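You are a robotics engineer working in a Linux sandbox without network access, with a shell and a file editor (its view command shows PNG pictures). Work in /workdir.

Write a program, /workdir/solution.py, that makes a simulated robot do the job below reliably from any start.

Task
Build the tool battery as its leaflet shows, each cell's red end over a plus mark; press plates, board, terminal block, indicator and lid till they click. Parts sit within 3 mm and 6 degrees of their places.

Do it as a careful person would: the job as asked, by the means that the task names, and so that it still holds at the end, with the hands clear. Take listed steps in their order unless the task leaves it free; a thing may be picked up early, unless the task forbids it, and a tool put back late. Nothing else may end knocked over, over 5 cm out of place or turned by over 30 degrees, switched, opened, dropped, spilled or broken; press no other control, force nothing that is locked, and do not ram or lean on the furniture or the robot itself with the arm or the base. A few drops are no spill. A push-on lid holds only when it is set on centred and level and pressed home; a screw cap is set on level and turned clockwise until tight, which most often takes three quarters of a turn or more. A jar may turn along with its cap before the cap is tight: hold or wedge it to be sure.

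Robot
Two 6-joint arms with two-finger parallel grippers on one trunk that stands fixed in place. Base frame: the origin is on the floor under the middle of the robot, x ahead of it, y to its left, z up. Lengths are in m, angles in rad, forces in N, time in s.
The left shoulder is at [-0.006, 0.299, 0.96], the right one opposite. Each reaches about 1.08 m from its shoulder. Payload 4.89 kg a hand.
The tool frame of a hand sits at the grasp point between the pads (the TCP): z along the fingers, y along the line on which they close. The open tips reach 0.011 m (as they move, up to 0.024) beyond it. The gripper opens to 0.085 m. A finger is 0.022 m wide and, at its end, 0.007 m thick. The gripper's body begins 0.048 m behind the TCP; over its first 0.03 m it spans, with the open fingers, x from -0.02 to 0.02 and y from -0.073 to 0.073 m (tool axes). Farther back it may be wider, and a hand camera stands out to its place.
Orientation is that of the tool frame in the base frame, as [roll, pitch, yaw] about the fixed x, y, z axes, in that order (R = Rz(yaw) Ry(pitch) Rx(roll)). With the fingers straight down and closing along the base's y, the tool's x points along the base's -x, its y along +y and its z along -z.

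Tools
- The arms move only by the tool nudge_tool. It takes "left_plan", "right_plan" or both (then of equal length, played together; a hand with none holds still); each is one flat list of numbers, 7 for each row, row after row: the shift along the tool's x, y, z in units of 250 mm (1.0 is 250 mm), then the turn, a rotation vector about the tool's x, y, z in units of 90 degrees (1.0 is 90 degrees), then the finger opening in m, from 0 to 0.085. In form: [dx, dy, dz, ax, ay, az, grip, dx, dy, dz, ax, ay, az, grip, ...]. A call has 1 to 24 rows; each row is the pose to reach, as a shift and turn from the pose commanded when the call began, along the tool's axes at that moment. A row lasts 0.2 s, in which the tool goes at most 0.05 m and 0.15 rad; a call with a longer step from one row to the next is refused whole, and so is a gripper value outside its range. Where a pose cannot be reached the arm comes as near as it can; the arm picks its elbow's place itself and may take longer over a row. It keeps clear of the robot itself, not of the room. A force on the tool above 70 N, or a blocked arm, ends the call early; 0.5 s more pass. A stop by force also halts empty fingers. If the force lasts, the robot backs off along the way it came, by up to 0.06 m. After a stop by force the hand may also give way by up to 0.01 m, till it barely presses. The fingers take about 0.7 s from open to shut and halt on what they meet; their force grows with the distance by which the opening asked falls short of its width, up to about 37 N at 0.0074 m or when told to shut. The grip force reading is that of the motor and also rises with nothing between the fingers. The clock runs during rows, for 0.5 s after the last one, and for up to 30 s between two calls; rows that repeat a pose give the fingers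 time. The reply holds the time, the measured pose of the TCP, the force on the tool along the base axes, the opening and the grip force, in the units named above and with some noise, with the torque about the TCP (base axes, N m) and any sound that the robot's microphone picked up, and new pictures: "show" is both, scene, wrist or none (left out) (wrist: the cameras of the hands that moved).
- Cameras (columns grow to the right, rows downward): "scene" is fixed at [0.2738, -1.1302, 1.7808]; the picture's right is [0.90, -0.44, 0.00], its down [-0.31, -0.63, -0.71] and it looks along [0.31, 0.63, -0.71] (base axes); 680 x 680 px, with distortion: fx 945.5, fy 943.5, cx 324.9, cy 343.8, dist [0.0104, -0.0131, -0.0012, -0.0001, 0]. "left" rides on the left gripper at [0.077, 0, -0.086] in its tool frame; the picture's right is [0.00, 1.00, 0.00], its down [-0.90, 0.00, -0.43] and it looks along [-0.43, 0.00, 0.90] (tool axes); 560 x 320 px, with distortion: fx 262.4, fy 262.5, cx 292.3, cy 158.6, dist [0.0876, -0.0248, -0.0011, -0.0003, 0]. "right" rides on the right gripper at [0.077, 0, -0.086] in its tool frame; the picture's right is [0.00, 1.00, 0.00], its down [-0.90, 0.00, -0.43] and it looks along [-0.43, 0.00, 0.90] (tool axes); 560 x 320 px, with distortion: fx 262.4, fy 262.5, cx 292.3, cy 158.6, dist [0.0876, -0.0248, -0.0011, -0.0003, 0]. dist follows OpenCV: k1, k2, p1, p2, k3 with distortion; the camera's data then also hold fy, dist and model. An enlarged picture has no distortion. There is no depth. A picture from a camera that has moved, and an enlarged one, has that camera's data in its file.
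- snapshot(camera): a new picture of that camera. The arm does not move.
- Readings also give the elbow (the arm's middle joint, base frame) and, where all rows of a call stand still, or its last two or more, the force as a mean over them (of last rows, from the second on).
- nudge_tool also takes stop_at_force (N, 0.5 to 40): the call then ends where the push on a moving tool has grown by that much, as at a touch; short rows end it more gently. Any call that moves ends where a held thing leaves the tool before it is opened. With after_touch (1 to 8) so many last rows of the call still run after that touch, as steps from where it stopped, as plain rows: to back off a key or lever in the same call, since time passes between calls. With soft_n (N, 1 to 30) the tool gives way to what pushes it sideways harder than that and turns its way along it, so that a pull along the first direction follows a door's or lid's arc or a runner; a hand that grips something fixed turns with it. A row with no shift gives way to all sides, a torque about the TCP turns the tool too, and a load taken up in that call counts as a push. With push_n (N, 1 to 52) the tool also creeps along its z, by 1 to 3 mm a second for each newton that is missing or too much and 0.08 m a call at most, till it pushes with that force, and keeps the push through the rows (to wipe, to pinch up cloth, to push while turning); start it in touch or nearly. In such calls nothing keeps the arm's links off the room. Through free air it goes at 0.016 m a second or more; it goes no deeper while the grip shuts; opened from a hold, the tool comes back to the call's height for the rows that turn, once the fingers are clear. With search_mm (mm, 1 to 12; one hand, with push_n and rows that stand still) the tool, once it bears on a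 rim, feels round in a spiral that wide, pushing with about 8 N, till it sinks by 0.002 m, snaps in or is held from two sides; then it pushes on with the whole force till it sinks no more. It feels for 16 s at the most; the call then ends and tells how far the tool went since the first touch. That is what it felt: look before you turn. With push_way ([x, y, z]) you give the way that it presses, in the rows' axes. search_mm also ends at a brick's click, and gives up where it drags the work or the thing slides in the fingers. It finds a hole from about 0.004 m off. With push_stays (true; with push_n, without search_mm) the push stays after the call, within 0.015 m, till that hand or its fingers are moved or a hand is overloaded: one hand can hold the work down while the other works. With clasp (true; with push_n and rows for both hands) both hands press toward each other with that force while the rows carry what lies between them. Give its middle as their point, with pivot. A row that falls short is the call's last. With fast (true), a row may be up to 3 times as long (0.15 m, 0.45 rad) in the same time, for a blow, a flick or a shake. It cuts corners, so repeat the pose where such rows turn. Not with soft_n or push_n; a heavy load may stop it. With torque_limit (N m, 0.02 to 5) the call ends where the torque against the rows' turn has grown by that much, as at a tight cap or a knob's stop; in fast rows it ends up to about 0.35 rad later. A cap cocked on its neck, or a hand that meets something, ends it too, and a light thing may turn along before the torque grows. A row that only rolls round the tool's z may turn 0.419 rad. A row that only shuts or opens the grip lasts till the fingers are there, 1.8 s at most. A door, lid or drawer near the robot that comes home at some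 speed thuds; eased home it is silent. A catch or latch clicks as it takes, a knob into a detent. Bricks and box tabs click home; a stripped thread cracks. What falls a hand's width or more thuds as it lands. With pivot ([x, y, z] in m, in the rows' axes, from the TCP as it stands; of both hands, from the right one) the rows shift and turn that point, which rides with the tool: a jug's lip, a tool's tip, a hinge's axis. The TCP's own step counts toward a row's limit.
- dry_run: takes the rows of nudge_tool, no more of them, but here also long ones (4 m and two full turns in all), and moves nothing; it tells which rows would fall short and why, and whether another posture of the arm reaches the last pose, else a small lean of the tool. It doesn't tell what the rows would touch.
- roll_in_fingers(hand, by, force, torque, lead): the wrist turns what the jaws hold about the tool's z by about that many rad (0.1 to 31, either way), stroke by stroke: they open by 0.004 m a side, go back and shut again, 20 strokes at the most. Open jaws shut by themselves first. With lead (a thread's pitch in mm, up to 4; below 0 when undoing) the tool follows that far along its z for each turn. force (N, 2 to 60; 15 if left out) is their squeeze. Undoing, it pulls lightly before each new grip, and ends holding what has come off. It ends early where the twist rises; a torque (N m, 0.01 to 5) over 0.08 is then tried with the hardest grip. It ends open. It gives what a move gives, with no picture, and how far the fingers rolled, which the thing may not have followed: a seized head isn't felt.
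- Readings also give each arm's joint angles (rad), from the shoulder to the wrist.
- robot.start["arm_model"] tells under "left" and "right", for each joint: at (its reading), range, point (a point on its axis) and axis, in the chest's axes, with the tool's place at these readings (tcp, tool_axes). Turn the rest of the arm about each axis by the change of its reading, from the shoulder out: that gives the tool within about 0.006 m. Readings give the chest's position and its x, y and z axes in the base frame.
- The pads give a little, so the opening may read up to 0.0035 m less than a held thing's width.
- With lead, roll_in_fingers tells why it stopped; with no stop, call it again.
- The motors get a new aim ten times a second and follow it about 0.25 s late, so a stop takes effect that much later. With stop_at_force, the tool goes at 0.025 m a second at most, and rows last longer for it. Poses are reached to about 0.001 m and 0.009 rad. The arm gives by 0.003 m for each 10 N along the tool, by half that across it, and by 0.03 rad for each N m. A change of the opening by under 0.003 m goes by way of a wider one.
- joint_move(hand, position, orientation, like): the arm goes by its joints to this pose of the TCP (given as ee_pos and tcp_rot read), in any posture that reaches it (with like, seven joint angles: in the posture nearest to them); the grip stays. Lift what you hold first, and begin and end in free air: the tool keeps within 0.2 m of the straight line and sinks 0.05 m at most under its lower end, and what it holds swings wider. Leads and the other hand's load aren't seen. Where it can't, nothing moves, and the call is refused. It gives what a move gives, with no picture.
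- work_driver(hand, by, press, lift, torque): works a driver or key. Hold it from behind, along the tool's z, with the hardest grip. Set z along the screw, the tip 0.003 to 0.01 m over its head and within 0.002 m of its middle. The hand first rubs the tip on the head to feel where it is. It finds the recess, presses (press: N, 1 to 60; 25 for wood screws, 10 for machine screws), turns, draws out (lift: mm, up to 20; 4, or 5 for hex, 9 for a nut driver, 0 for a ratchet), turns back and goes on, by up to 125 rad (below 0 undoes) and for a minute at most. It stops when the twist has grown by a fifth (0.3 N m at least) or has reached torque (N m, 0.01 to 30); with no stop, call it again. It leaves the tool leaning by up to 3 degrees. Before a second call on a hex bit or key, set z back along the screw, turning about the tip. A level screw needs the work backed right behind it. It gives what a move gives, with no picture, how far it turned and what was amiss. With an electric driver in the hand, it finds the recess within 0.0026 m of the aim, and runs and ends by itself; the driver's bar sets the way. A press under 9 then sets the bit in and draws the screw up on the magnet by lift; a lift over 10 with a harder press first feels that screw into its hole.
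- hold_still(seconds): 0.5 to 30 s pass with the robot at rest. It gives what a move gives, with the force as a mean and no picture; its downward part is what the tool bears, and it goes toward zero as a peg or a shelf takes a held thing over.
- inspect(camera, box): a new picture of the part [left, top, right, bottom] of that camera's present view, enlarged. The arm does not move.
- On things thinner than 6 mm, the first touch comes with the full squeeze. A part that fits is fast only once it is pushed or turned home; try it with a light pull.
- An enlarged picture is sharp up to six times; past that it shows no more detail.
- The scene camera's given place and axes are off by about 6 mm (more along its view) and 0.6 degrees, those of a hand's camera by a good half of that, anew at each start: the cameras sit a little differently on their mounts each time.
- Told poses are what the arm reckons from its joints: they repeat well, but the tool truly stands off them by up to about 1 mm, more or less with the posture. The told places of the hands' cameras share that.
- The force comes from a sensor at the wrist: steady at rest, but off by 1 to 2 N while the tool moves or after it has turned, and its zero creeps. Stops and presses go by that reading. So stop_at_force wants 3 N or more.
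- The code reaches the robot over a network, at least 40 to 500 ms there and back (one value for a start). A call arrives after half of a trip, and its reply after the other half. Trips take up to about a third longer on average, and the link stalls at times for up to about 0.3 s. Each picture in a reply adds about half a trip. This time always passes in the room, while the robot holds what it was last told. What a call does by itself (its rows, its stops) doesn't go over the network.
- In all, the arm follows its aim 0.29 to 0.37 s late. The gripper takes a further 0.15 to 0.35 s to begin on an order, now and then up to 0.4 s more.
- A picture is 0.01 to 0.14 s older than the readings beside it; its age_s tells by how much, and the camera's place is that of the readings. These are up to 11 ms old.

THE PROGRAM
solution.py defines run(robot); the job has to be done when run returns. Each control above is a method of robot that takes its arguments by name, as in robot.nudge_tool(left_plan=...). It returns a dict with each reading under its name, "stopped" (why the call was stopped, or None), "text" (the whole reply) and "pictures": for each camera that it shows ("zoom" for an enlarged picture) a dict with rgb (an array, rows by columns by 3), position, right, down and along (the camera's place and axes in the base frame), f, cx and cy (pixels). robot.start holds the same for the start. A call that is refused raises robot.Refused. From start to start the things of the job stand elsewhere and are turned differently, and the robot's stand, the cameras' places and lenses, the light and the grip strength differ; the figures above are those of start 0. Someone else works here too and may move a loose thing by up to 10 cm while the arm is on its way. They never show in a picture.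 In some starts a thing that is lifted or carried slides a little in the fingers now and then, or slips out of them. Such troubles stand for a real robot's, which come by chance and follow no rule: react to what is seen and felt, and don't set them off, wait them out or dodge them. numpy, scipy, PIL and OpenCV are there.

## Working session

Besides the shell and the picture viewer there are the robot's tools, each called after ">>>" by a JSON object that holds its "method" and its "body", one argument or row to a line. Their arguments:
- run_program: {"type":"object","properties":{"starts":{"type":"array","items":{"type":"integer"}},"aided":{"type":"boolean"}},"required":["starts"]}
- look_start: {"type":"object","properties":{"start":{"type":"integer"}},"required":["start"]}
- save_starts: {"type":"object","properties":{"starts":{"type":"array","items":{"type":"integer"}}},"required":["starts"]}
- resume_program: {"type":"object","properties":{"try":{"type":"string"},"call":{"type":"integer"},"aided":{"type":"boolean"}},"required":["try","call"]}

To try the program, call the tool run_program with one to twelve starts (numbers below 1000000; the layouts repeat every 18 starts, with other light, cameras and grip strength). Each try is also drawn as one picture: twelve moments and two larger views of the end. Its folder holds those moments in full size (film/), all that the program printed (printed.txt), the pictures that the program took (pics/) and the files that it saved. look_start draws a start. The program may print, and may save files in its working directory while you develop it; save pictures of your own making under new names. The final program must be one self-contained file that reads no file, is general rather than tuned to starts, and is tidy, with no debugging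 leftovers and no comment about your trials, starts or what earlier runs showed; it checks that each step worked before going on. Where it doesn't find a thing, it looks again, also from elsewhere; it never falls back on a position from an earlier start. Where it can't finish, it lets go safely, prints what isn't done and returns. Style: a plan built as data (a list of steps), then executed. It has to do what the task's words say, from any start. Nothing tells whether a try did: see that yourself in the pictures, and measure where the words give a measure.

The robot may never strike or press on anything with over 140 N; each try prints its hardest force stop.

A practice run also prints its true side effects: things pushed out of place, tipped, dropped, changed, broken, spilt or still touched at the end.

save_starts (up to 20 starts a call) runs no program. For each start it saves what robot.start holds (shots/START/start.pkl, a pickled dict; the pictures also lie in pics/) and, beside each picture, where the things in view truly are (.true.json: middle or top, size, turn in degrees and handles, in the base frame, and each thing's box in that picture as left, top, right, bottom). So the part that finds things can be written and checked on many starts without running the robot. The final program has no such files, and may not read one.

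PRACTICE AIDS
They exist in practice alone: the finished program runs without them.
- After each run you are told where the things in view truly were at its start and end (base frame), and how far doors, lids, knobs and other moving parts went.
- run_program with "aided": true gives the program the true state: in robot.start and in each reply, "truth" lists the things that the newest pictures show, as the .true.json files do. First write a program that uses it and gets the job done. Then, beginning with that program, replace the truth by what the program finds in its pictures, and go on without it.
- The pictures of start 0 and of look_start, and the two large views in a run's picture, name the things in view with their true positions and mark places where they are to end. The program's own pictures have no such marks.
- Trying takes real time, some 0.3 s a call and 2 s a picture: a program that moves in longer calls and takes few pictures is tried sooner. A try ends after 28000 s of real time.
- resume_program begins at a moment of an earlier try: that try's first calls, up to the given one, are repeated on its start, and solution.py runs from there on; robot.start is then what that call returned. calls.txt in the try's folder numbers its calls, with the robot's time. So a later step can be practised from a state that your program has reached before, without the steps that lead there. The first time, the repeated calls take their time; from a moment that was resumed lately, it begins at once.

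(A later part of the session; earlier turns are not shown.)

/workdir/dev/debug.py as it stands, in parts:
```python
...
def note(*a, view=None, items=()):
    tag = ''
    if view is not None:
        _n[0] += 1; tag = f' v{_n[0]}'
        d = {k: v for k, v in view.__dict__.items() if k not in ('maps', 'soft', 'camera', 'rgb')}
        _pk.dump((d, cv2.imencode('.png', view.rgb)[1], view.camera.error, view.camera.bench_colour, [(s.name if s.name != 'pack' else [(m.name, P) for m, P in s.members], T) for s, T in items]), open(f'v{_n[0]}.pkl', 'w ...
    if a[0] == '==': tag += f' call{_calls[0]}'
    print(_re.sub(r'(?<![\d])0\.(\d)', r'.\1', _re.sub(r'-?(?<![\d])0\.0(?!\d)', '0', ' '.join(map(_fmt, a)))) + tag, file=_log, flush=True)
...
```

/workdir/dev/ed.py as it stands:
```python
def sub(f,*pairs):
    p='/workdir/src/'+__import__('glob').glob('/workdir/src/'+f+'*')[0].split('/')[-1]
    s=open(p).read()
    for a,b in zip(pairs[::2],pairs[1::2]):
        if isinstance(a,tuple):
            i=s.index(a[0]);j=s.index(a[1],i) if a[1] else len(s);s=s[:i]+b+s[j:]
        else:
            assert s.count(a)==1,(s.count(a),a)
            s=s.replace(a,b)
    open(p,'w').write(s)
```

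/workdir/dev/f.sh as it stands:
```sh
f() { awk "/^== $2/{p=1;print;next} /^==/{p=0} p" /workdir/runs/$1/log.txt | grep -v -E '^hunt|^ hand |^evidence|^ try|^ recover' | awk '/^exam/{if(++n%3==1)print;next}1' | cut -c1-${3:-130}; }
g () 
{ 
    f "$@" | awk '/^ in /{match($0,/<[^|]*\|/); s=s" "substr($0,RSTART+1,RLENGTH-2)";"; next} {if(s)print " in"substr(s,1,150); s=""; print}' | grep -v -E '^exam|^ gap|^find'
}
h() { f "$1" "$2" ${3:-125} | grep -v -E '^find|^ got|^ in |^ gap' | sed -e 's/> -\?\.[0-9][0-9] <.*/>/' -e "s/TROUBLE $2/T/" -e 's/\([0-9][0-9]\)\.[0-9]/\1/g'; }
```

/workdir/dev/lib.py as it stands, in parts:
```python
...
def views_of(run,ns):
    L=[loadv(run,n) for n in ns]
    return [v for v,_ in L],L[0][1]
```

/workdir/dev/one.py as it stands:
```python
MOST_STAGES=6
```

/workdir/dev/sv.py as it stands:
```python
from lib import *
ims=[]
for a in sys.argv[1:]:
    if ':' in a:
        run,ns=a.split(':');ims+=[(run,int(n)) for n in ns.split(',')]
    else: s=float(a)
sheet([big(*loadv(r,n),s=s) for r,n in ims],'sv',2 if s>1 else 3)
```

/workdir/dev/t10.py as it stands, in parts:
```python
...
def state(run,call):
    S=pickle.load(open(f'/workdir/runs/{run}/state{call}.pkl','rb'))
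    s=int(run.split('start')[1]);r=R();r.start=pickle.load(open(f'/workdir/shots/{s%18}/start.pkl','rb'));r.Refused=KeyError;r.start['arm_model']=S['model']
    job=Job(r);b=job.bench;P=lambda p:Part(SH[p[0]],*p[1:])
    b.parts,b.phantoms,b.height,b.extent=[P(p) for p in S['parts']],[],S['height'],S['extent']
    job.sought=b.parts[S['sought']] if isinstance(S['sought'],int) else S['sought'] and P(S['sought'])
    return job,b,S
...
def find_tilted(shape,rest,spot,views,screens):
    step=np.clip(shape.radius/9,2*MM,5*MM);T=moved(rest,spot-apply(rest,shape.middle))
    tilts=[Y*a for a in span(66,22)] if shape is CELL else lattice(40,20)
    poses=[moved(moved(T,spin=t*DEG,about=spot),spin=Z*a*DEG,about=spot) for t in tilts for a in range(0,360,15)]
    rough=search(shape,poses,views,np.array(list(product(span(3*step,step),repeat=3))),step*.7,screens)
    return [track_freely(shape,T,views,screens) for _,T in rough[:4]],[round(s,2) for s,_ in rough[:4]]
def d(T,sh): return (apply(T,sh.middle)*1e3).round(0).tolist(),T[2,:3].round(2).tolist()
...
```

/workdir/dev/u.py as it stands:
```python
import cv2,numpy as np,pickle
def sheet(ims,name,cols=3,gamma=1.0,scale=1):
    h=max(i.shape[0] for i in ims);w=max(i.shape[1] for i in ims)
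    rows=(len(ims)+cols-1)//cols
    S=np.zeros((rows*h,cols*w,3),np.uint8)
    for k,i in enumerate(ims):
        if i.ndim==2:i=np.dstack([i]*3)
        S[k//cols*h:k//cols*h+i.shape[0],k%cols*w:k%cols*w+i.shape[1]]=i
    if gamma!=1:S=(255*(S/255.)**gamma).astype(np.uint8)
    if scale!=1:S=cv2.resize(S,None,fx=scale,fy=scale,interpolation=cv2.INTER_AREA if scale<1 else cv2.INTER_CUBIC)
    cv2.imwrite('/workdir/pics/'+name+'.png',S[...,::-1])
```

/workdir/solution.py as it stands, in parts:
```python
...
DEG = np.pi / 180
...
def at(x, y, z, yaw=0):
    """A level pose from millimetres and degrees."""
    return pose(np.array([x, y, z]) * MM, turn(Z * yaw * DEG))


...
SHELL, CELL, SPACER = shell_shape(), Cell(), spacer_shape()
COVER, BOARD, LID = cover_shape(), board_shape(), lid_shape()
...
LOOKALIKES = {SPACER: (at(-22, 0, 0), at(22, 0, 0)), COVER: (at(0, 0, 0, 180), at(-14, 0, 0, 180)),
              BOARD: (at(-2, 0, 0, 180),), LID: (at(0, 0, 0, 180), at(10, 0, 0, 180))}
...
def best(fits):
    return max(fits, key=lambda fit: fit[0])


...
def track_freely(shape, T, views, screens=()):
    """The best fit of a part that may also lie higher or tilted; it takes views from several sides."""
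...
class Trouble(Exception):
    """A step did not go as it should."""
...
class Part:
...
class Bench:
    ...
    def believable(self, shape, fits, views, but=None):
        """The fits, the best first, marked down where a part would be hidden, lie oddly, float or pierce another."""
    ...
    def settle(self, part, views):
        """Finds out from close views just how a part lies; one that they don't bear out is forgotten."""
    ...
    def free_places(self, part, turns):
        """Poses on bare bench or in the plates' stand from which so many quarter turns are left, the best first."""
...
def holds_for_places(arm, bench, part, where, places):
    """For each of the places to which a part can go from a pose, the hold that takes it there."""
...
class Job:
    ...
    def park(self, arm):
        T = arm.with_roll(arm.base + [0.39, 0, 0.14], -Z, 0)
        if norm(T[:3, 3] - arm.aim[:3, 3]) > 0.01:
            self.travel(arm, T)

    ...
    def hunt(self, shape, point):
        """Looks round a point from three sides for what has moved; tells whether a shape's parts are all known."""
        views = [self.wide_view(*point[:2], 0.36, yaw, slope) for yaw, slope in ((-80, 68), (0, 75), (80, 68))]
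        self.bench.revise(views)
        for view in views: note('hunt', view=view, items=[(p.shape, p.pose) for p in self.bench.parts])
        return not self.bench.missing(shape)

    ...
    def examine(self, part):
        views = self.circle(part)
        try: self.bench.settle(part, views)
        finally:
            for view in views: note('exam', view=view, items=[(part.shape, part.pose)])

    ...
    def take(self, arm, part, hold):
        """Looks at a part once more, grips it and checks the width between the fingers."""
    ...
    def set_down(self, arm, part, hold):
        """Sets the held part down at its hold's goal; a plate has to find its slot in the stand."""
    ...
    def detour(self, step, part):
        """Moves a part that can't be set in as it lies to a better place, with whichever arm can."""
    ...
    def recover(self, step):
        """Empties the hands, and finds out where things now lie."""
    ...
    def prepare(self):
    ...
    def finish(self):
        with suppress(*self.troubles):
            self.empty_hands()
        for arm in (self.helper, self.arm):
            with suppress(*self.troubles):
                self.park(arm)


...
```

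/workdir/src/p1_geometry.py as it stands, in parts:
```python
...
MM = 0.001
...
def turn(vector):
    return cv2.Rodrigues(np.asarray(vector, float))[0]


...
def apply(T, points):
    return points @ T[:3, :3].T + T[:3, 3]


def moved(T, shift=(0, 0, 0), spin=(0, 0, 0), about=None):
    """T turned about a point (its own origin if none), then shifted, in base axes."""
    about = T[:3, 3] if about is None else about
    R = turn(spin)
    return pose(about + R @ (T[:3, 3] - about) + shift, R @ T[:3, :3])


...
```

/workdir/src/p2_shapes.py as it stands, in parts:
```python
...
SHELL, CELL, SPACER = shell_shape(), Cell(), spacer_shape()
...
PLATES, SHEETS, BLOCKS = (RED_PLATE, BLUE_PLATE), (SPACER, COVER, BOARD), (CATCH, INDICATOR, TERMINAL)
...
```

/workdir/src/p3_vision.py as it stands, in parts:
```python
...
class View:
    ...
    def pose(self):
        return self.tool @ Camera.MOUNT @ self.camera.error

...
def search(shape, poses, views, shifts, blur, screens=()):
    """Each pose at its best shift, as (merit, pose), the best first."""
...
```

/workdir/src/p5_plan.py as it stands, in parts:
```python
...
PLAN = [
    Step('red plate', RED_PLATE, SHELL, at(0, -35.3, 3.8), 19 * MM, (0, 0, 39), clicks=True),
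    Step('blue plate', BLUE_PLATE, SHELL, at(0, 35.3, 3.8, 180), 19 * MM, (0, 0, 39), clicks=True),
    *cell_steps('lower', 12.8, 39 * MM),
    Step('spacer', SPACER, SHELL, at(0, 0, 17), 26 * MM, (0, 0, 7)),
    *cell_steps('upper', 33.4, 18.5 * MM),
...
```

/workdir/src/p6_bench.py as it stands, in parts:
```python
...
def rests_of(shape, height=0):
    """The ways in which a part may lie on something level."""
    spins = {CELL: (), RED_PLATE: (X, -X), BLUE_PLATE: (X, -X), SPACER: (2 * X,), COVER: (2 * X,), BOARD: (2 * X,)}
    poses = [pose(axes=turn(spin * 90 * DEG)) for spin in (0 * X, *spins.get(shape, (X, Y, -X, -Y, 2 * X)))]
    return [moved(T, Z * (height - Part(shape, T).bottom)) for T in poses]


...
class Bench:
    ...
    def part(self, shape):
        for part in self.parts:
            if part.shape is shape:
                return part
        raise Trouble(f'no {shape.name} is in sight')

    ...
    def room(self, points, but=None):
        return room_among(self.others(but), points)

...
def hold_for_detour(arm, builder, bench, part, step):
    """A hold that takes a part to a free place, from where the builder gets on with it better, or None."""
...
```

>>> {"method": "resume_program", "body": {
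  "try": "029_start138",
  "call": 497
}}

```text
start 138: the program ran to its end; ended at 1589 s after 85 calls; force stops 0; side effects: none; picture: runs/032_start138/film.png
truly, at the start (base frame, m): black pack shell middle [0.862, -0.194, 0.751], turned 85.0 degrees; teal cell middle [0.644, 0.078, 0.755], turned -92.0 degrees; teal cell middle [0.643, 0.042, 0.755], turned -92.0 degrees; teal cell middle [0.641, 0.006, 0.755], turned -92.0 degrees; teal cell middle [0.64, -0.03, 0.755], turned -92.0 degrees; teal cell middle [0.638, -0.066, 0.755], turned -92.0 degrees; teal cell middle [0.694, -0.303, 0.755], turned -73.0 degrees; teal cell middle [0.704, -0.338, 0.755], turned -73.0 degrees; teal cell middle [0.714, -0.372, 0.755], turned -73.0 degrees; teal cell middle [0.724, -0.407, 0.755], turned -73.0 degrees; teal cell middle [0.735, -0.441, 0.755], turned -73.0 degrees; ribbed cell spacer middle [0.949, 0.061, 0.748], turned -29.0 degrees; black cell cover middle [0.734, -0.608, 0.749], turned -1.0 degrees; orange release catch middle [0.902, -0.07, 0.752], turned 71.0 degrees; red contact plate middle [0.749, -0.042, 0.765], turned -71.0 degrees; blue contact plate middle [0.787, -0.029, 0.765], turned -71.0 degrees
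truly, at the end (base frame, m): black pack shell middle [0.862, -0.194, 0.751], turned 85.0 degrees; black cell cover middle [0.863, -0.195, 0.787], turned 85.0 degrees; orange release catch middle [0.867, -0.151, 0.799], turned 85.0 degrees; blue balance board middle [0.862, -0.202, 0.794], turned 85.0 degrees; green terminal block middle [0.864, -0.18, 0.802], turned 85.0 degrees; white charge indicator middle [0.86, -0.228, 0.799], turned 85.0 degrees; grey pack lid middle [0.862, -0.194, 0.79], turned 85.0 degrees; cell rest middle [0.714, -0.372, 0.745], turned -73.0 degrees
```

```bash
cd /workdir && r=$(ls runs | tail -1) && echo $r && . dev/f.sh && h $r lid 170
```

```text
032_start138
== lid 12730 call497
 bring right <693 -181 793|132 122 0> <-16 -40 2.4|0 44 0> <736 -190 801|0 90 0>
 see lid .62 <.1 .2 0|0 0 -.1> v1
 down .00 <-.4 .2 -.5|0 0 0> [.8 .4 .9]
settle lid .60 <735 -189 801|.8 90 -.8>
exam v2
 bring right <735 -189 801|.8 90 -.8> <-19 0 59|0 104 0> <788 -178 801|-119 15 119>
 see lid .65 <0 -1.4 -1.2|-.9 0 0> v5
 down .00 <-.6 0 0|0 0 0> [.3 -.1 .8]
settle lid .59 <787 -178 801|-119 15 119>
exam v6
 bring right <787 -178 801|-119 15 119> <-13 0 65|166 0 67> <745 -181 740|0 0 90>
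 see lid .64 <0 -.3 1.2|-.3 0 0> v9
 down .00 <.2 -.3 1.6|0 0 0> [.5 .2 .2]
settle lid .63 <745 -181 740|0 0 90>
exam v10
 hold <1.0 0 65|0 180 0>
 see lid .64 <-.3 .2 0|0 0 .1> v13
 see pack .60 <-.7 -1.6 0|0 0 .2> v16
 push 12 <-.6 .4 -1.3|-.3 .1 -.2> [-.5 .7 1.2] 0
 push 22 <-1.2 .8 -.2|-.3 .1 -.2> [-.2 1.1 -.2] 1
 see lid .63 <-.1 .8 0|0 0 0> v18
 off .84 .00 .04
```

```bash
cd /workdir/dev && ls ../runs/022_start107 | grep state | sort -V | tail -12 | tr '\n' ' '; grep -n "call3[3-9]" ../runs/022_start107/log.txt | cut -c1-100; cat > t24.py <<'EOF'
import lib
from t10 import *
from multiprocessing import Pool
def one(a):
    s,name=a;run=f'028_start{s}';L=open(f'/workdir/runs/{run}/log.txt').read()
    call=int(re.search(f'== {name} \\S+ call(\\d+)',L).group(1));job,b,S=state(run,call);step=[q for q in PLAN if q.name==name][0];p=b.part(step.shape)
    rng=np.random.default_rng(s);sh=b.part(SHELL).middle
    for k in range(999):
        c=sh+turn(Z*rng.uniform(0,7))@X*rng.uniform(.07,.14+k*.0005);T=moved(rests_of(p.shape,b.height)[-1],c*[1,1,0],Z*rng.uniform(0,7))
        if b.room(apply(T,p.shape.skin),p)>2*MM: break
    p.pose=T;t=time.time();out=[]
    for k in range(5):
        if p.pose[2,2]>.99: out.append('UP');break
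        h=None
        for arm in (job.arm,job.helper):
            h=hold_for_detour(arm,job.arm,b,p,step)
            if h: break
        if not h: out.append('none');break
        out.append(f'{arm.side[0]}{h.goal[2,2]:.1f}');p.pose=h.goal
        if p.shape in SHEETS and h.goal[2,2]>0: out.append('UP');break
    return f'{s} {name} {" ".join(out)} {time.time()-t:.0f}s'
if __name__=='__main__':
    cv2.setNumThreads(1)
    print('; '.join(Pool(2).map(one,[(s,n) for n in ('spacer','cover','board','lid') for s in range(126,132)],1)))
EOF
time timeout 560 python3 t24.py
```

```text
state406.pkl state414.pkl state421.pkl state442.pkl state462.pkl state482.pkl state503.pkl state530.pkl state556.pkl state564.pkl state571.pkl state586.pkl 219:== cover 750.90 call330
220: try call330
225:TROUBLE cover DEV DROP call338
233: try call345
238:TROUBLE cover neither hand can get at the cover call353
244: try call361
259:== board 954.60 call388
260: try call388
126 spacer r-1.0 r0.2 UP 42s; 127 spacer r0.2 UP 5s; 128 spacer r-1.0 r0.2 UP 78s; 129 spacer l-1.0 r0.2 UP 155s; 130 spacer r-1.0 r0.2 UP 22s; 131 spacer r0.2 UP 4s; 126 cover r-1.0 r0.2 UP 17s; 127 cover r-1.0 r0.2 UP 56s; 128 cover r-1.0 r0.2 UP 128s; 129 cover r-1.0 r0.2 UP 78s; 130 cover r-1.0 r0.2 UP 62s; 131 cover r0.2 UP 3s; 126 board r-1.0 r0.2 UP 32s; 127 board r-1.0 r0.2 UP 19s; 128 board r-1.0 r0.2 UP 8s; 129 board r-1.0 r0.2 UP 25s; 130 board r-1.0 r0.2 UP 10s; 131 board r-1.0 r0.2 UP 18s; 126 lid r0.0 r0.0 r1.0 UP 17s; 127 lid r0.0 r0.0 r1.0 UP 40s; 128 lid r0.0 r0.0 r1.0 UP 25s; 129 lid r0.0 r1.0 UP 10s; 130 lid r0.0 r0.0 r1.0 UP 20s; 131 lid r0.0 r0.0 r1.0 UP 69s
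real	8m20.819s
user	15m39.247s
sys	0m0.695s
```

```bash
cd /workdir/dev && python3 mkr.py 022_start107 345 1 one.py
```

```text
(no output)
```

>>> {"method": "resume_program", "body": {
  "try": "022_start107",
  "call": 345
}}

```text
start 107: the program ran to its end; ended at 964 s after 49 calls; force stops 0; side effects: none; picture: runs/033_start107/film.png
truly, at the start (base frame, m): black pack shell middle [0.792, -0.246, 0.751], turned 26.0 degrees; teal cell middle [0.661, 0.056, 0.755], turned -86.0 degrees; teal cell middle [0.664, 0.02, 0.755], turned -86.0 degrees; teal cell middle [0.666, -0.016, 0.755], turned -86.0 degrees; teal cell middle [0.669, -0.052, 0.755], turned -86.0 degrees; teal cell middle [0.672, -0.088, 0.755], turned -86.0 degrees; teal cell middle [0.663, -0.39, 0.755], turned -91.0 degrees; teal cell middle [0.662, -0.426, 0.755], turned -91.0 degrees; teal cell middle [0.661, -0.462, 0.755], turned -91.0 degrees; teal cell middle [0.66, -0.498, 0.755], turned -91.0 degrees; teal cell middle [0.66, -0.534, 0.755], turned -91.0 degrees; ribbed cell spacer middle [0.944, 0.049, 0.748], turned 160.0 degrees; black cell cover middle [0.79, -0.466, 0.749], turned 5.0 degrees; orange release catch middle [0.908, -0.428, 0.752], turned 132.0 degrees; red contact plate middle [0.791, 0.022, 0.765], turned -100.0 degrees; blue contact plate middle [0.831, 0.015, 0.765], turned -100.0 degrees
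truly, at the end (base frame, m): black pack shell middle [0.792, -0.246, 0.751], turned 26.0 degrees; teal cell middle [0.83, -0.227, 0.774], turned 26.0 degrees; teal cell middle [0.791, -0.247, 0.774], turned 26.0 degrees; teal cell middle [0.751, -0.266, 0.774], turned 26.0 degrees; teal cell middle [0.811, -0.236, 0.753], turned -154.0 degrees; teal cell middle [0.772, -0.256, 0.753], turned 26.0 degrees; teal cell middle [0.752, -0.265, 0.753], turned 26.0 degrees; teal cell middle [0.791, -0.246, 0.753], turned 26.0 degrees; ribbed cell spacer middle [0.791, -0.247, 0.765], turned 26.0 degrees; black cell cover middle [0.791, -0.247, 0.787], turned 26.0 degrees; orange release catch middle [0.908, -0.428, 0.752], turned 132.0 degrees; red contact plate middle [0.807, -0.277, 0.764], turned 26.0 degrees; blue contact plate middle [0.776, -0.214, 0.764], turned 26.0 degrees; blue balance board middle [0.65, -0.292, 0.747], turned -43.0 degrees; green terminal block middle [0.84, -0.376, 0.753], turned 180.0 degrees; white charge indicator middle [0.826, -0.13, 0.749], turned -41.0 degrees
cover: what looked like the cover is something else
```

```bash
cd /workdir && r=$(ls runs | tail -1) && echo $r && . dev/f.sh && h $r cover 170
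```

```text
033_start107
== cover 7850 call345
settle cover .28 <938 -567 756|179 11 0>
exam v1
T what looked like the cover is something else call353
settle cover .63 <787 -402 748|.8 -14 7.2>
exam v4
 hold <5.7 0 31|0 -164 0>
 see cover .72 <0 .1 0|0 0 -.1> v7
 see pack .69 <-.3 -.4 0|0 0 -.1> v10
 see cover .77 <.6 0 0|0 0 .1> v12
 off .63 .00 .08
```

```bash
cd /workdir && cp solution_029.py solution.py && . dev/f.sh && h 022_start107 'lower cell 2' 130; grep -A14 "^== lower cell 5" runs/022_start107/log.txt | grep " see " | cut -c1-80; n=$(awk '/^== spacer/{exit} / see pack/{v=$NF} END{print substr(v,2)}' runs/022_start107/log.txt); echo view $n; cd dev && python3 sv.py 022_start107:$n 0.9
```

```text
== lower cell 2 2410 call100
 hold <0 0 17|180 0 0>
 see cell .88 <.5 0 0|0 0 .2> v34
T DEV DROP call108
settle cell .77 <659 -250 748|0 0 161>
exam v39
 hold <-15 0 18|179 0 12>
 see cell .86 <-.2 .2 0|0 0 .1> v42
 see pack .68 <.1 .2 0|0 0 -.1> v45
 see pack .67 <.1 -.2 0|0 0 .1> v47
 see cell .70 <-.6 0 0|0 0 0> v48
 off .55 .00 .02
 see cell .87 <.5 .5 0|0 0 .1> v63
 see pack .60 <-.4 .2 0|0 0 .2> v66
 see pack .62 <-.2 .2 0|0 0 0> v68
 see cell .67 <-.6 -.6 0|0 0 -.3> v69
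view 68
```

View /workdir/pics/sv.png

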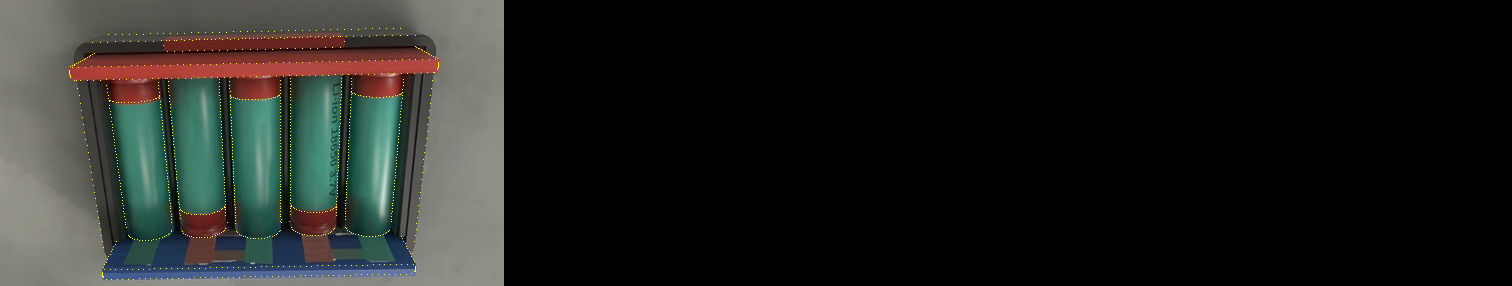

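```bash
cd /workdir && cat > dev/flip.py <<'EOF'

def _flip(job, part):
    b, arm, shape = job.bench, job.arm, part.shape
    for _ in range(3):
        edge = [moved(T, spin=T[:3, 1] * e * 82 * DEG, about=apply(T, -X * e * shape.size / 2)) for T in b.free_places(part, 2)[:300] for e in (1, -1)]
        edge = [moved(P, Z * (b.height - Part(shape, P).bottom)) for P in edge]
        go = lambda T: next(holds_for_places(arm, b, part, T, edge), None)
        by, h = arm, go(part.pose)
        for by in () if h else (arm, job.helper):
            h = next((h for h in islice(holds_for_places(by, b, part, part.pose, b.free_places(part, 0)[::5]), 30) if go(h.goal)), None)
            if h: break
        if not h: raise Trouble('no flip')
        job.sought = part
        job.take(by, part, h); job.set_down(by, part, h); job.park(job.helper)
        if h.goal[2, 2] < .7: break
    job.hunt(shape, part.middle)
def _run(robot):
    job = Job(robot); job.prepare(); b = job.bench
    for step in [s for s in PLAN if s.shape in SHEETS][::-1]:
        note('==', step.name, job.arm.reply['time']); seq = []
        for k in range(7):
            try:
                part = job.sought = b.part(step.shape)
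                if not part.sure: job.examine(part)
                seq.append(round(float(part.pose[2, 2]), 1))
                if len(seq) == 1: _flip(job, part)
                elif part.pose[2, 2] > .9: break
                else: job.detour(step, part)
            except job.troubles as t:
                print(step.name, t); note('TROUBLE', step.name, t)
                with suppress(*job.troubles): job.recover(step)
        print(step.name, seq)
    job.finish()
EOF
cat src/p*.py dev/debug.py dev/flip.py > solution.py && python3 -m py_compile solution.py
```

```text
(no output)
```

>>> {"method": "run_program", "body": {
  "starts": [127,130,131]
}}

```text
start 127: the program ran to its end; ended at 826 s after 208 calls; force stops 0; side effects: none; picture: runs/034_start127/film.png
truly, at the start (base frame, m): black pack shell middle [0.836, -0.326, 0.751], turned -71.0 degrees; teal cell middle [0.68, 0.061, 0.755], turned -96.0 degrees; teal cell middle [0.677, 0.025, 0.755], turned -96.0 degrees; teal cell middle [0.673, -0.011, 0.755], turned -96.0 degrees; teal cell middle [0.669, -0.047, 0.755], turned -96.0 degrees; teal cell middle [0.666, -0.082, 0.755], turned -96.0 degrees; teal cell middle [0.64, -0.418, 0.755], turned -77.0 degrees; teal cell middle [0.648, -0.453, 0.755], turned -77.0 degrees; teal cell middle [0.656, -0.488, 0.755], turned -77.0 degrees; teal cell middle [0.664, -0.523, 0.755], turned -77.0 degrees; teal cell middle [0.672, -0.558, 0.755], turned -77.0 degrees; ribbed cell spacer middle [0.808, 0.145, 0.748], turned 175.0 degrees; black cell cover middle [0.802, -0.479, 0.749], turned -94.0 degrees; orange release catch middle [0.93, -0.254, 0.752], turned -47.0 degrees; red contact plate middle [0.791, -0.027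, 0.765], turned -115.0 degrees; blue contact plate middle [0.827, -0.044, 0.765], turned -115.0 degrees
truly, at the end (base frame, m): black pack shell middle [0.836, -0.326, 0.751], turned -71.0 degrees; teal cell middle [0.68, 0.061, 0.755], turned -96.0 degrees; teal cell middle [0.677, 0.025, 0.755], turned -96.0 degrees; teal cell middle [0.673, -0.011, 0.755], turned -96.0 degrees; teal cell middle [0.669, -0.047, 0.755], turned -96.0 degrees; teal cell middle [0.666, -0.082, 0.755], turned -96.0 degrees; teal cell middle [0.64, -0.418, 0.755], turned -77.0 degrees; teal cell middle [0.648, -0.453, 0.755], turned -77.0 degrees; teal cell middle [0.656, -0.488, 0.755], turned -77.0 degrees; teal cell middle [0.664, -0.523, 0.755], turned -77.0 degrees; teal cell middle [0.672, -0.558, 0.755], turned -77.0 degrees; ribbed cell spacer middle [0.936, 0.025, 0.748], turned 75.0 degrees; black cell cover middle [0.79, -0.459, 0.749], turned 135.0 degrees; orange release catch middle [0.93, -0.254, 0.752], turned -47.0 degrees; red contact plate middle [0.791, -0.027, 0.765], turned -115.0 degrees; blue contact plate middle [0.827, -0.044, 0.765], turned -115.0 degrees
board [1.0, -1.0, 1.0]
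cover [1.0, -1.0, -1.0, 1.0]
spacer [1.0, 1.0]
real 1626 cpu 623

start 130: the program ran to its end; ended at 1025 s after 250 calls; force stops 0; side effects: none; picture: runs/034_start130/film.png
truly, at the start (base frame, m): black pack shell middle [0.891, -0.284, 0.751], turned -2.0 degrees; teal cell middle [0.695, -0.041, 0.755], turned -90.0 degrees; teal cell middle [0.695, -0.077, 0.755], turned -90.0 degrees; teal cell middle [0.695, -0.113, 0.755], turned -90.0 degrees; teal cell middle [0.695, -0.149, 0.755], turned -90.0 degrees; teal cell middle [0.695, -0.185, 0.755], turned -90.0 degrees; teal cell middle [0.693, -0.392, 0.755], turned -85.0 degrees; teal cell middle [0.696, -0.428, 0.755], turned -85.0 degrees; teal cell middle [0.7, -0.464, 0.755], turned -85.0 degrees; teal cell middle [0.703, -0.5, 0.755], turned -85.0 degrees; teal cell middle [0.706, -0.535, 0.755], turned -85.0 degrees; ribbed cell spacer middle [0.934, -0.013, 0.748], turned -87.0 degrees; black cell cover middle [0.854, -0.42, 0.749], turned -79.0 degrees; orange release catch middle [0.881, -0.191, 0.752], turned 71.0 degrees; red contact plate middle [0.795, -0.014, 0.765], turned -110.0 degrees; blue contact plate middle [0.833, -0.028, 0.765], turned -110.0 degrees
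truly, at the end (base frame, m): black pack shell middle [0.891, -0.284, 0.751], turned -2.0 degrees; teal cell middle [0.695, -0.041, 0.755], turned -90.0 degrees; teal cell middle [0.695, -0.077, 0.755], turned -90.0 degrees; teal cell middle [0.695, -0.113, 0.755], turned -90.0 degrees; teal cell middle [0.695, -0.149, 0.755], turned -90.0 degrees; teal cell middle [0.695, -0.185, 0.755], turned -90.0 degrees; teal cell middle [0.693, -0.392, 0.755], turned -85.0 degrees; teal cell middle [0.696, -0.428, 0.755], turned -85.0 degrees; teal cell middle [0.7, -0.464, 0.755], turned -85.0 degrees; teal cell middle [0.703, -0.5, 0.755], turned -85.0 degrees; teal cell middle [0.706, -0.535, 0.755], turned -85.0 degrees; ribbed cell spacer middle [0.963, -0.165, 0.748], turned 135.0 degrees; black cell cover middle [0.891, -0.398, 0.749], turned 0.0 degrees; orange release catch middle [0.881, -0.191, 0.752], turned 71.0 degrees; red contact plate middle [0.795, -0.014, 0.765], turned -110.0 degrees; blue contact plate middle [0.833, -0.028, 0.765], turned -110.0 degrees
board [1.0, -1.0, 1.0]
cover [1.0, -1.0, -1.0, 1.0]
spacer [1.0, -1.0, -1.0, 1.0]
real 2256 cpu 1015

start 131: the program ran to its end; ended at 1216 s after 285 calls; force stops 0; side effects: none; picture: runs/034_start131/film.png
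truly, at the start (base frame, m): black pack shell middle [0.84, -0.275, 0.751], turned -122.0 degrees; teal cell middle [0.702, 0.033, 0.755], turned -91.0 degrees; teal cell middle [0.701, -0.003, 0.755], turned -91.0 degrees; teal cell middle [0.701, -0.039, 0.755], turned -91.0 degrees; teal cell middle [0.701, -0.075, 0.755], turned -91.0 degrees; teal cell middle [0.7, -0.111, 0.755], turned -91.0 degrees; teal cell middle [0.735, -0.435, 0.755], turned -97.0 degrees; teal cell middle [0.73, -0.47, 0.755], turned -97.0 degrees; teal cell middle [0.726, -0.506, 0.755], turned -97.0 degrees; teal cell middle [0.722, -0.542, 0.755], turned -97.0 degrees; teal cell middle [0.718, -0.578, 0.755], turned -97.0 degrees; ribbed cell spacer middle [0.961, 0.092, 0.748], turned -136.0 degrees; black cell cover middle [0.83, -0.52, 0.749], turned -90.0 degrees; orange release catch middle [0.707, -0.319, 0.752], turned -137.0 degrees; red contact plate middle [0.821, -0.052, 0.765], turned -80.0 degrees; blue contact plate middle [0.86, -0.045, 0.765], turned -80.0 degrees
truly, at the end (base frame, m): black pack shell middle [0.84, -0.275, 0.751], turned -122.0 degrees; teal cell middle [0.702, 0.033, 0.755], turned -91.0 degrees; teal cell middle [0.701, -0.003, 0.755], turned -91.0 degrees; teal cell middle [0.701, -0.039, 0.755], turned -91.0 degrees; teal cell middle [0.701, -0.075, 0.755], turned -91.0 degrees; teal cell middle [0.7, -0.111, 0.755], turned -91.0 degrees; teal cell middle [0.735, -0.435, 0.755], turned -97.0 degrees; teal cell middle [0.73, -0.47, 0.755], turned -97.0 degrees; teal cell middle [0.726, -0.506, 0.755], turned -97.0 degrees; teal cell middle [0.722, -0.542, 0.755], turned -97.0 degrees; teal cell middle [0.718, -0.578, 0.755], turned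 -97.0 degrees; ribbed cell spacer middle [0.935, -0.19, 0.748], turned -45.0 degrees; black cell cover middle [0.845, -0.434, 0.749], turned 90.0 degrees; orange release catch middle [0.707, -0.319, 0.752], turned -137.0 degrees; red contact plate middle [0.821, -0.052, 0.765], turned -80.0 degrees; blue contact plate middle [0.86, -0.045, 0.765], turned -80.0 degrees
board [1.0, -1.0, -1.0, 1.0]
cover [1.0, -1.0, -1.0, 1.0]
spacer [1.0, -1.0, -1.0, 1.0]
real 2304 cpu 835
```

```bash
cd /workdir && cp solution_029.py solution.py && for s in 127 130 131; do grep "^settle spacer" runs/034_start$s/log.txt | sed -e 's/\([0-9]\)\.[0-9]/\1/g' | cut -c1-130; echo; done; n=$(grep "^exam" runs/034_start127/log.txt | tail -3 | sed 's/exam v//' | tr '\n' ',' | sed 's/,$//'); cd dev && python3 sv.py 034_start127:$n 0.7
```

```text
settle spacer .71 <929 4 740|0 0 75> .68 <930 4 739|.1 -.7 74> .41 <917 -40 756|143 109 0>

settle spacer .78 <909 -127 756|173 -46 0> .76 <909 -127 756|-173 46 -.2> .75 <909 -127 756|46 173 .3>
settle spacer .81 <969 -136 756|89 -156 0> .79 <970 -136 756|89 -156 .2> .79 <970 -136 756|156 89 0>
settle spacer .80 <962 -164 740|0 0 134> .78 <962 -164 740|-.5 0 134> .78 <962 -164 740|-.5 0 134>

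settle spacer .77 <899 -172 756|173 -46 0> .77 <899 -172 755|-173 46 -.3> .77 <899 -172 755|-173 46 -.3>
settle spacer .83 <924 -145 756|155 90 0> .82 <924 -145 755|155 90 -.1> .82 <924 -145 755|155 90 0>
settle spacer .84 <934 -190 739|0 0 134> .81 <934 -190 740|-.1 .1 134> .81 <934 -190 740|-.1 .1 134>
```

View /workdir/pics/sv.png

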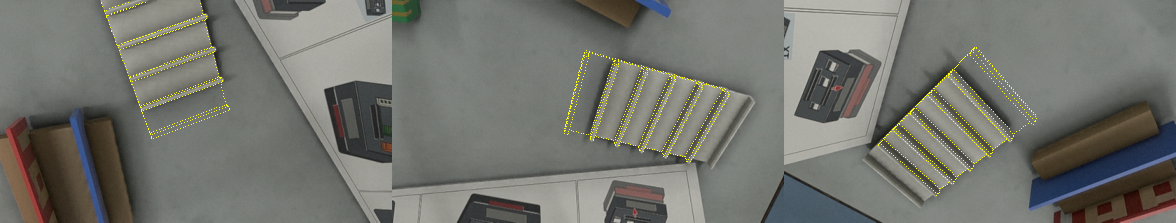

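```bash
cd /workdir/dev && cat > ed4.py <<'EOF'
from ed import sub
sub('p2', ("LOOKALIKES = {", "LEAFLET_REST ="), """LOOKALIKES = {SPACER: [at(x, 0, 0) for x in (-44, -22, 22, 44)], COVER: [at(0, 0, 0, 180), at(-14, 0, 0, 180)],
              BOARD: [at(-2, 0, 0, 180)], LID: [at(0, 0, 0, 180), at(10, 0, 0, 180)]}
""")
sub('p6', """        fits = self.believable(shape, fits + find_tilted(shape, part.middle, views, screens), views, part)
""", """        fits += find_tilted(shape, part.middle, views, screens)
        fits += [track_freely(shape, best(fits)[1] @ T, views, screens) for T in LOOKALIKES.get(shape, ())]
        fits = self.believable(shape, fits, views, part)
""",
'''        """Poses on bare bench or in the plates' stand from which so many quarter turns are left, the best first."""''',
'''        """Poses on bare bench or in the plates' stand with so many quarter turns left to do, the best first."""''')
EOF
python3 ed4.py && cat > t25.py <<'EOF'
from t10 import *
L=open('/workdir/runs/034_start127/log.txt').read()
V,it=views_of('034_start127',[int(n) for n in re.findall(r'^exam v(\d+)',L,re.M)[-3:]])
b=Bench();p=Part(SPACER,it[0][1]@at(-22,0,0),sure=False);b.parts=[p];t=time.time();b.settle(p,V);print(d(p.pose,SPACER),time.time()-t)
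EOF
python3 t25.py; cd .. && python3 mkfinal.py && python3 -c "import solution" && diff solution_029.py solution.py | grep '^>' | cut -c1-125
```

```text
settle spacer 0.82 (935.6,25.5,0.0,74.9) 0.79 (935.7,25.6,-0.2,74.9) 0.72 (941.5,47.0,-0.3,74.8); ([936.0, 26.0, 748.0], [0.0, 0.0, 1.0]) 21.16054940223694
undefined set()
unused set()
unused attrs set()
1970 lines
> PLATES, SHEETS, BLOCKS = (RED_PLATE, BLUE_PLATE), (SPACER, COVER, BOARD), (CATCH, INDICATOR, TERMINAL)
> LOOKALIKES = {SPACER: [at(x, 0, 0) for x in (-44, -22, 22, 44)], COVER: [at(0, 0, 0, 180), at(-14, 0, 0, 180)],
>               BOARD: [at(-2, 0, 0, 180)], LID: [at(0, 0, 0, 180), at(10, 0, 0, 180)]}
> 
>     def fits(flip, count):
>         poses = [pose(spot - R @ flip @ shape.middle, R @ flip) for R in turns]
>         rough = search(shape, poses, views, cube(3 * step, step), 0.7 * step, screens)
>         return [track_freely(shape, T, views, screens) for _, T in rough[:count]]
> 
>     return fits(np.eye(3), 4) + (fits(turn(X * np.pi), 2) if shape in (*SHEETS, LID) else [])
> # Grips for the flat parts when they lie upside down.
> BACK_GRIPS = {shape: [grip(k * x, 0, z, Y, width, abs(k)) for k in (0, -0.7, 0.7, -1, 1)]
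>               for shape, x, z, width in ((SPACER, 40, 11, 65), (COVER, 40, 12, 74.6), (BOARD, 18, 7, 46))}
> def on_edge(shape, T):
>     """The two poses in which a flat part stands on an end and leans just enough to fall over into T."""
>     poses = [moved(T, spin=T[:3, 1] * end * 76 * DEG, about=apply(T, X * end * shape.size / 2)) for end in (1, -1)]
>     return [moved(P, Z * (T[2, 3] - Part(shape, P).bottom)) for P in poses]
> 
> 
>         poses = [moved(T, way_out(T, but) * (least + z)) for z in np.arange(0, 0.05, 4 * MM)]
>         fits += find_tilted(shape, part.middle, views, screens)
>         fits += [track_freely(shape, best(fits)[1] @ T, views, screens) for T in LOOKALIKES.get(shape, ())]
>         fits = self.believable(shape, fits, views, part)
>         """Poses on bare bench or in the plates' stand with so many quarter turns left to do, the best first."""
>         if shape in SHEETS and turns == 1:
>             return [P for T in self.free_places(part, 0)[:750] for P in on_edge(shape, T)]
> def way_out(T, part):
>     """The way up from a tool pose, for each metre of height: along the pads, or straight back from the tall lid."""
>     if part and part.shape is LID:
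>         return T[:3, 2] / T[2, 2]
> def backs_out(arm, T, part, where):
>     """Whether the arm reaches far enough to come clear of a lid that isn't upright."""
>     return part.shape is not LID or where[2, 2] > 0.7 or arm.reaches(moved(T, way_out(T, part) * 0.07))
> 
> 
>     hand = hand_points(width + 5 * MM)
>             and box_distance(apply(tool, hand[hand[:, 2] < -0.015]), shape.solids) > 1.5 * MM
>         if (workable(arm, T, 12 * MM) and backs_out(arm, T, part, where) and not bench.is_blocked(T)
>                 and gets_at(tool, g.width, part.shape)):
>             if all(bench.clearance(moved(T, way_out(T, part) * z), hand, part) > margin for z in heights):
>     shape = part.shape
>     grips = BACK_GRIPS[shape] if shape in SHEETS and where[2, 2] < -0.3 else GRIPS[shape] + ROUGH_GRIPS[shape]
>     options = list(islice(holds(arm, bench, part, where, grips, leans), 300))
>             falls_free = shape not in SHEETS or T[2, 3] > Part(shape, goal).top - 0.022
>             if (falls_free and workable(arm, T, 0.03) and backs_out(arm, T, part, goal)
>                     and bench.clearance(T, hand_points(opening), part) > 1.8 * MM):
>         away = way_out(arm.aim, part) * 0.05 if part.shape is LID else Z * 0.03
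>         arm.move(arm.drawn_in(moved(arm.aim, away), MM), step=0.015, rest=1)
>                 self.park(self.helper)
>                 if part.shape in SHEETS and abs(hold.goal[2, 2]) < 0.7:
>                     self.hunt(part.shape, part.middle)
>                 return
```

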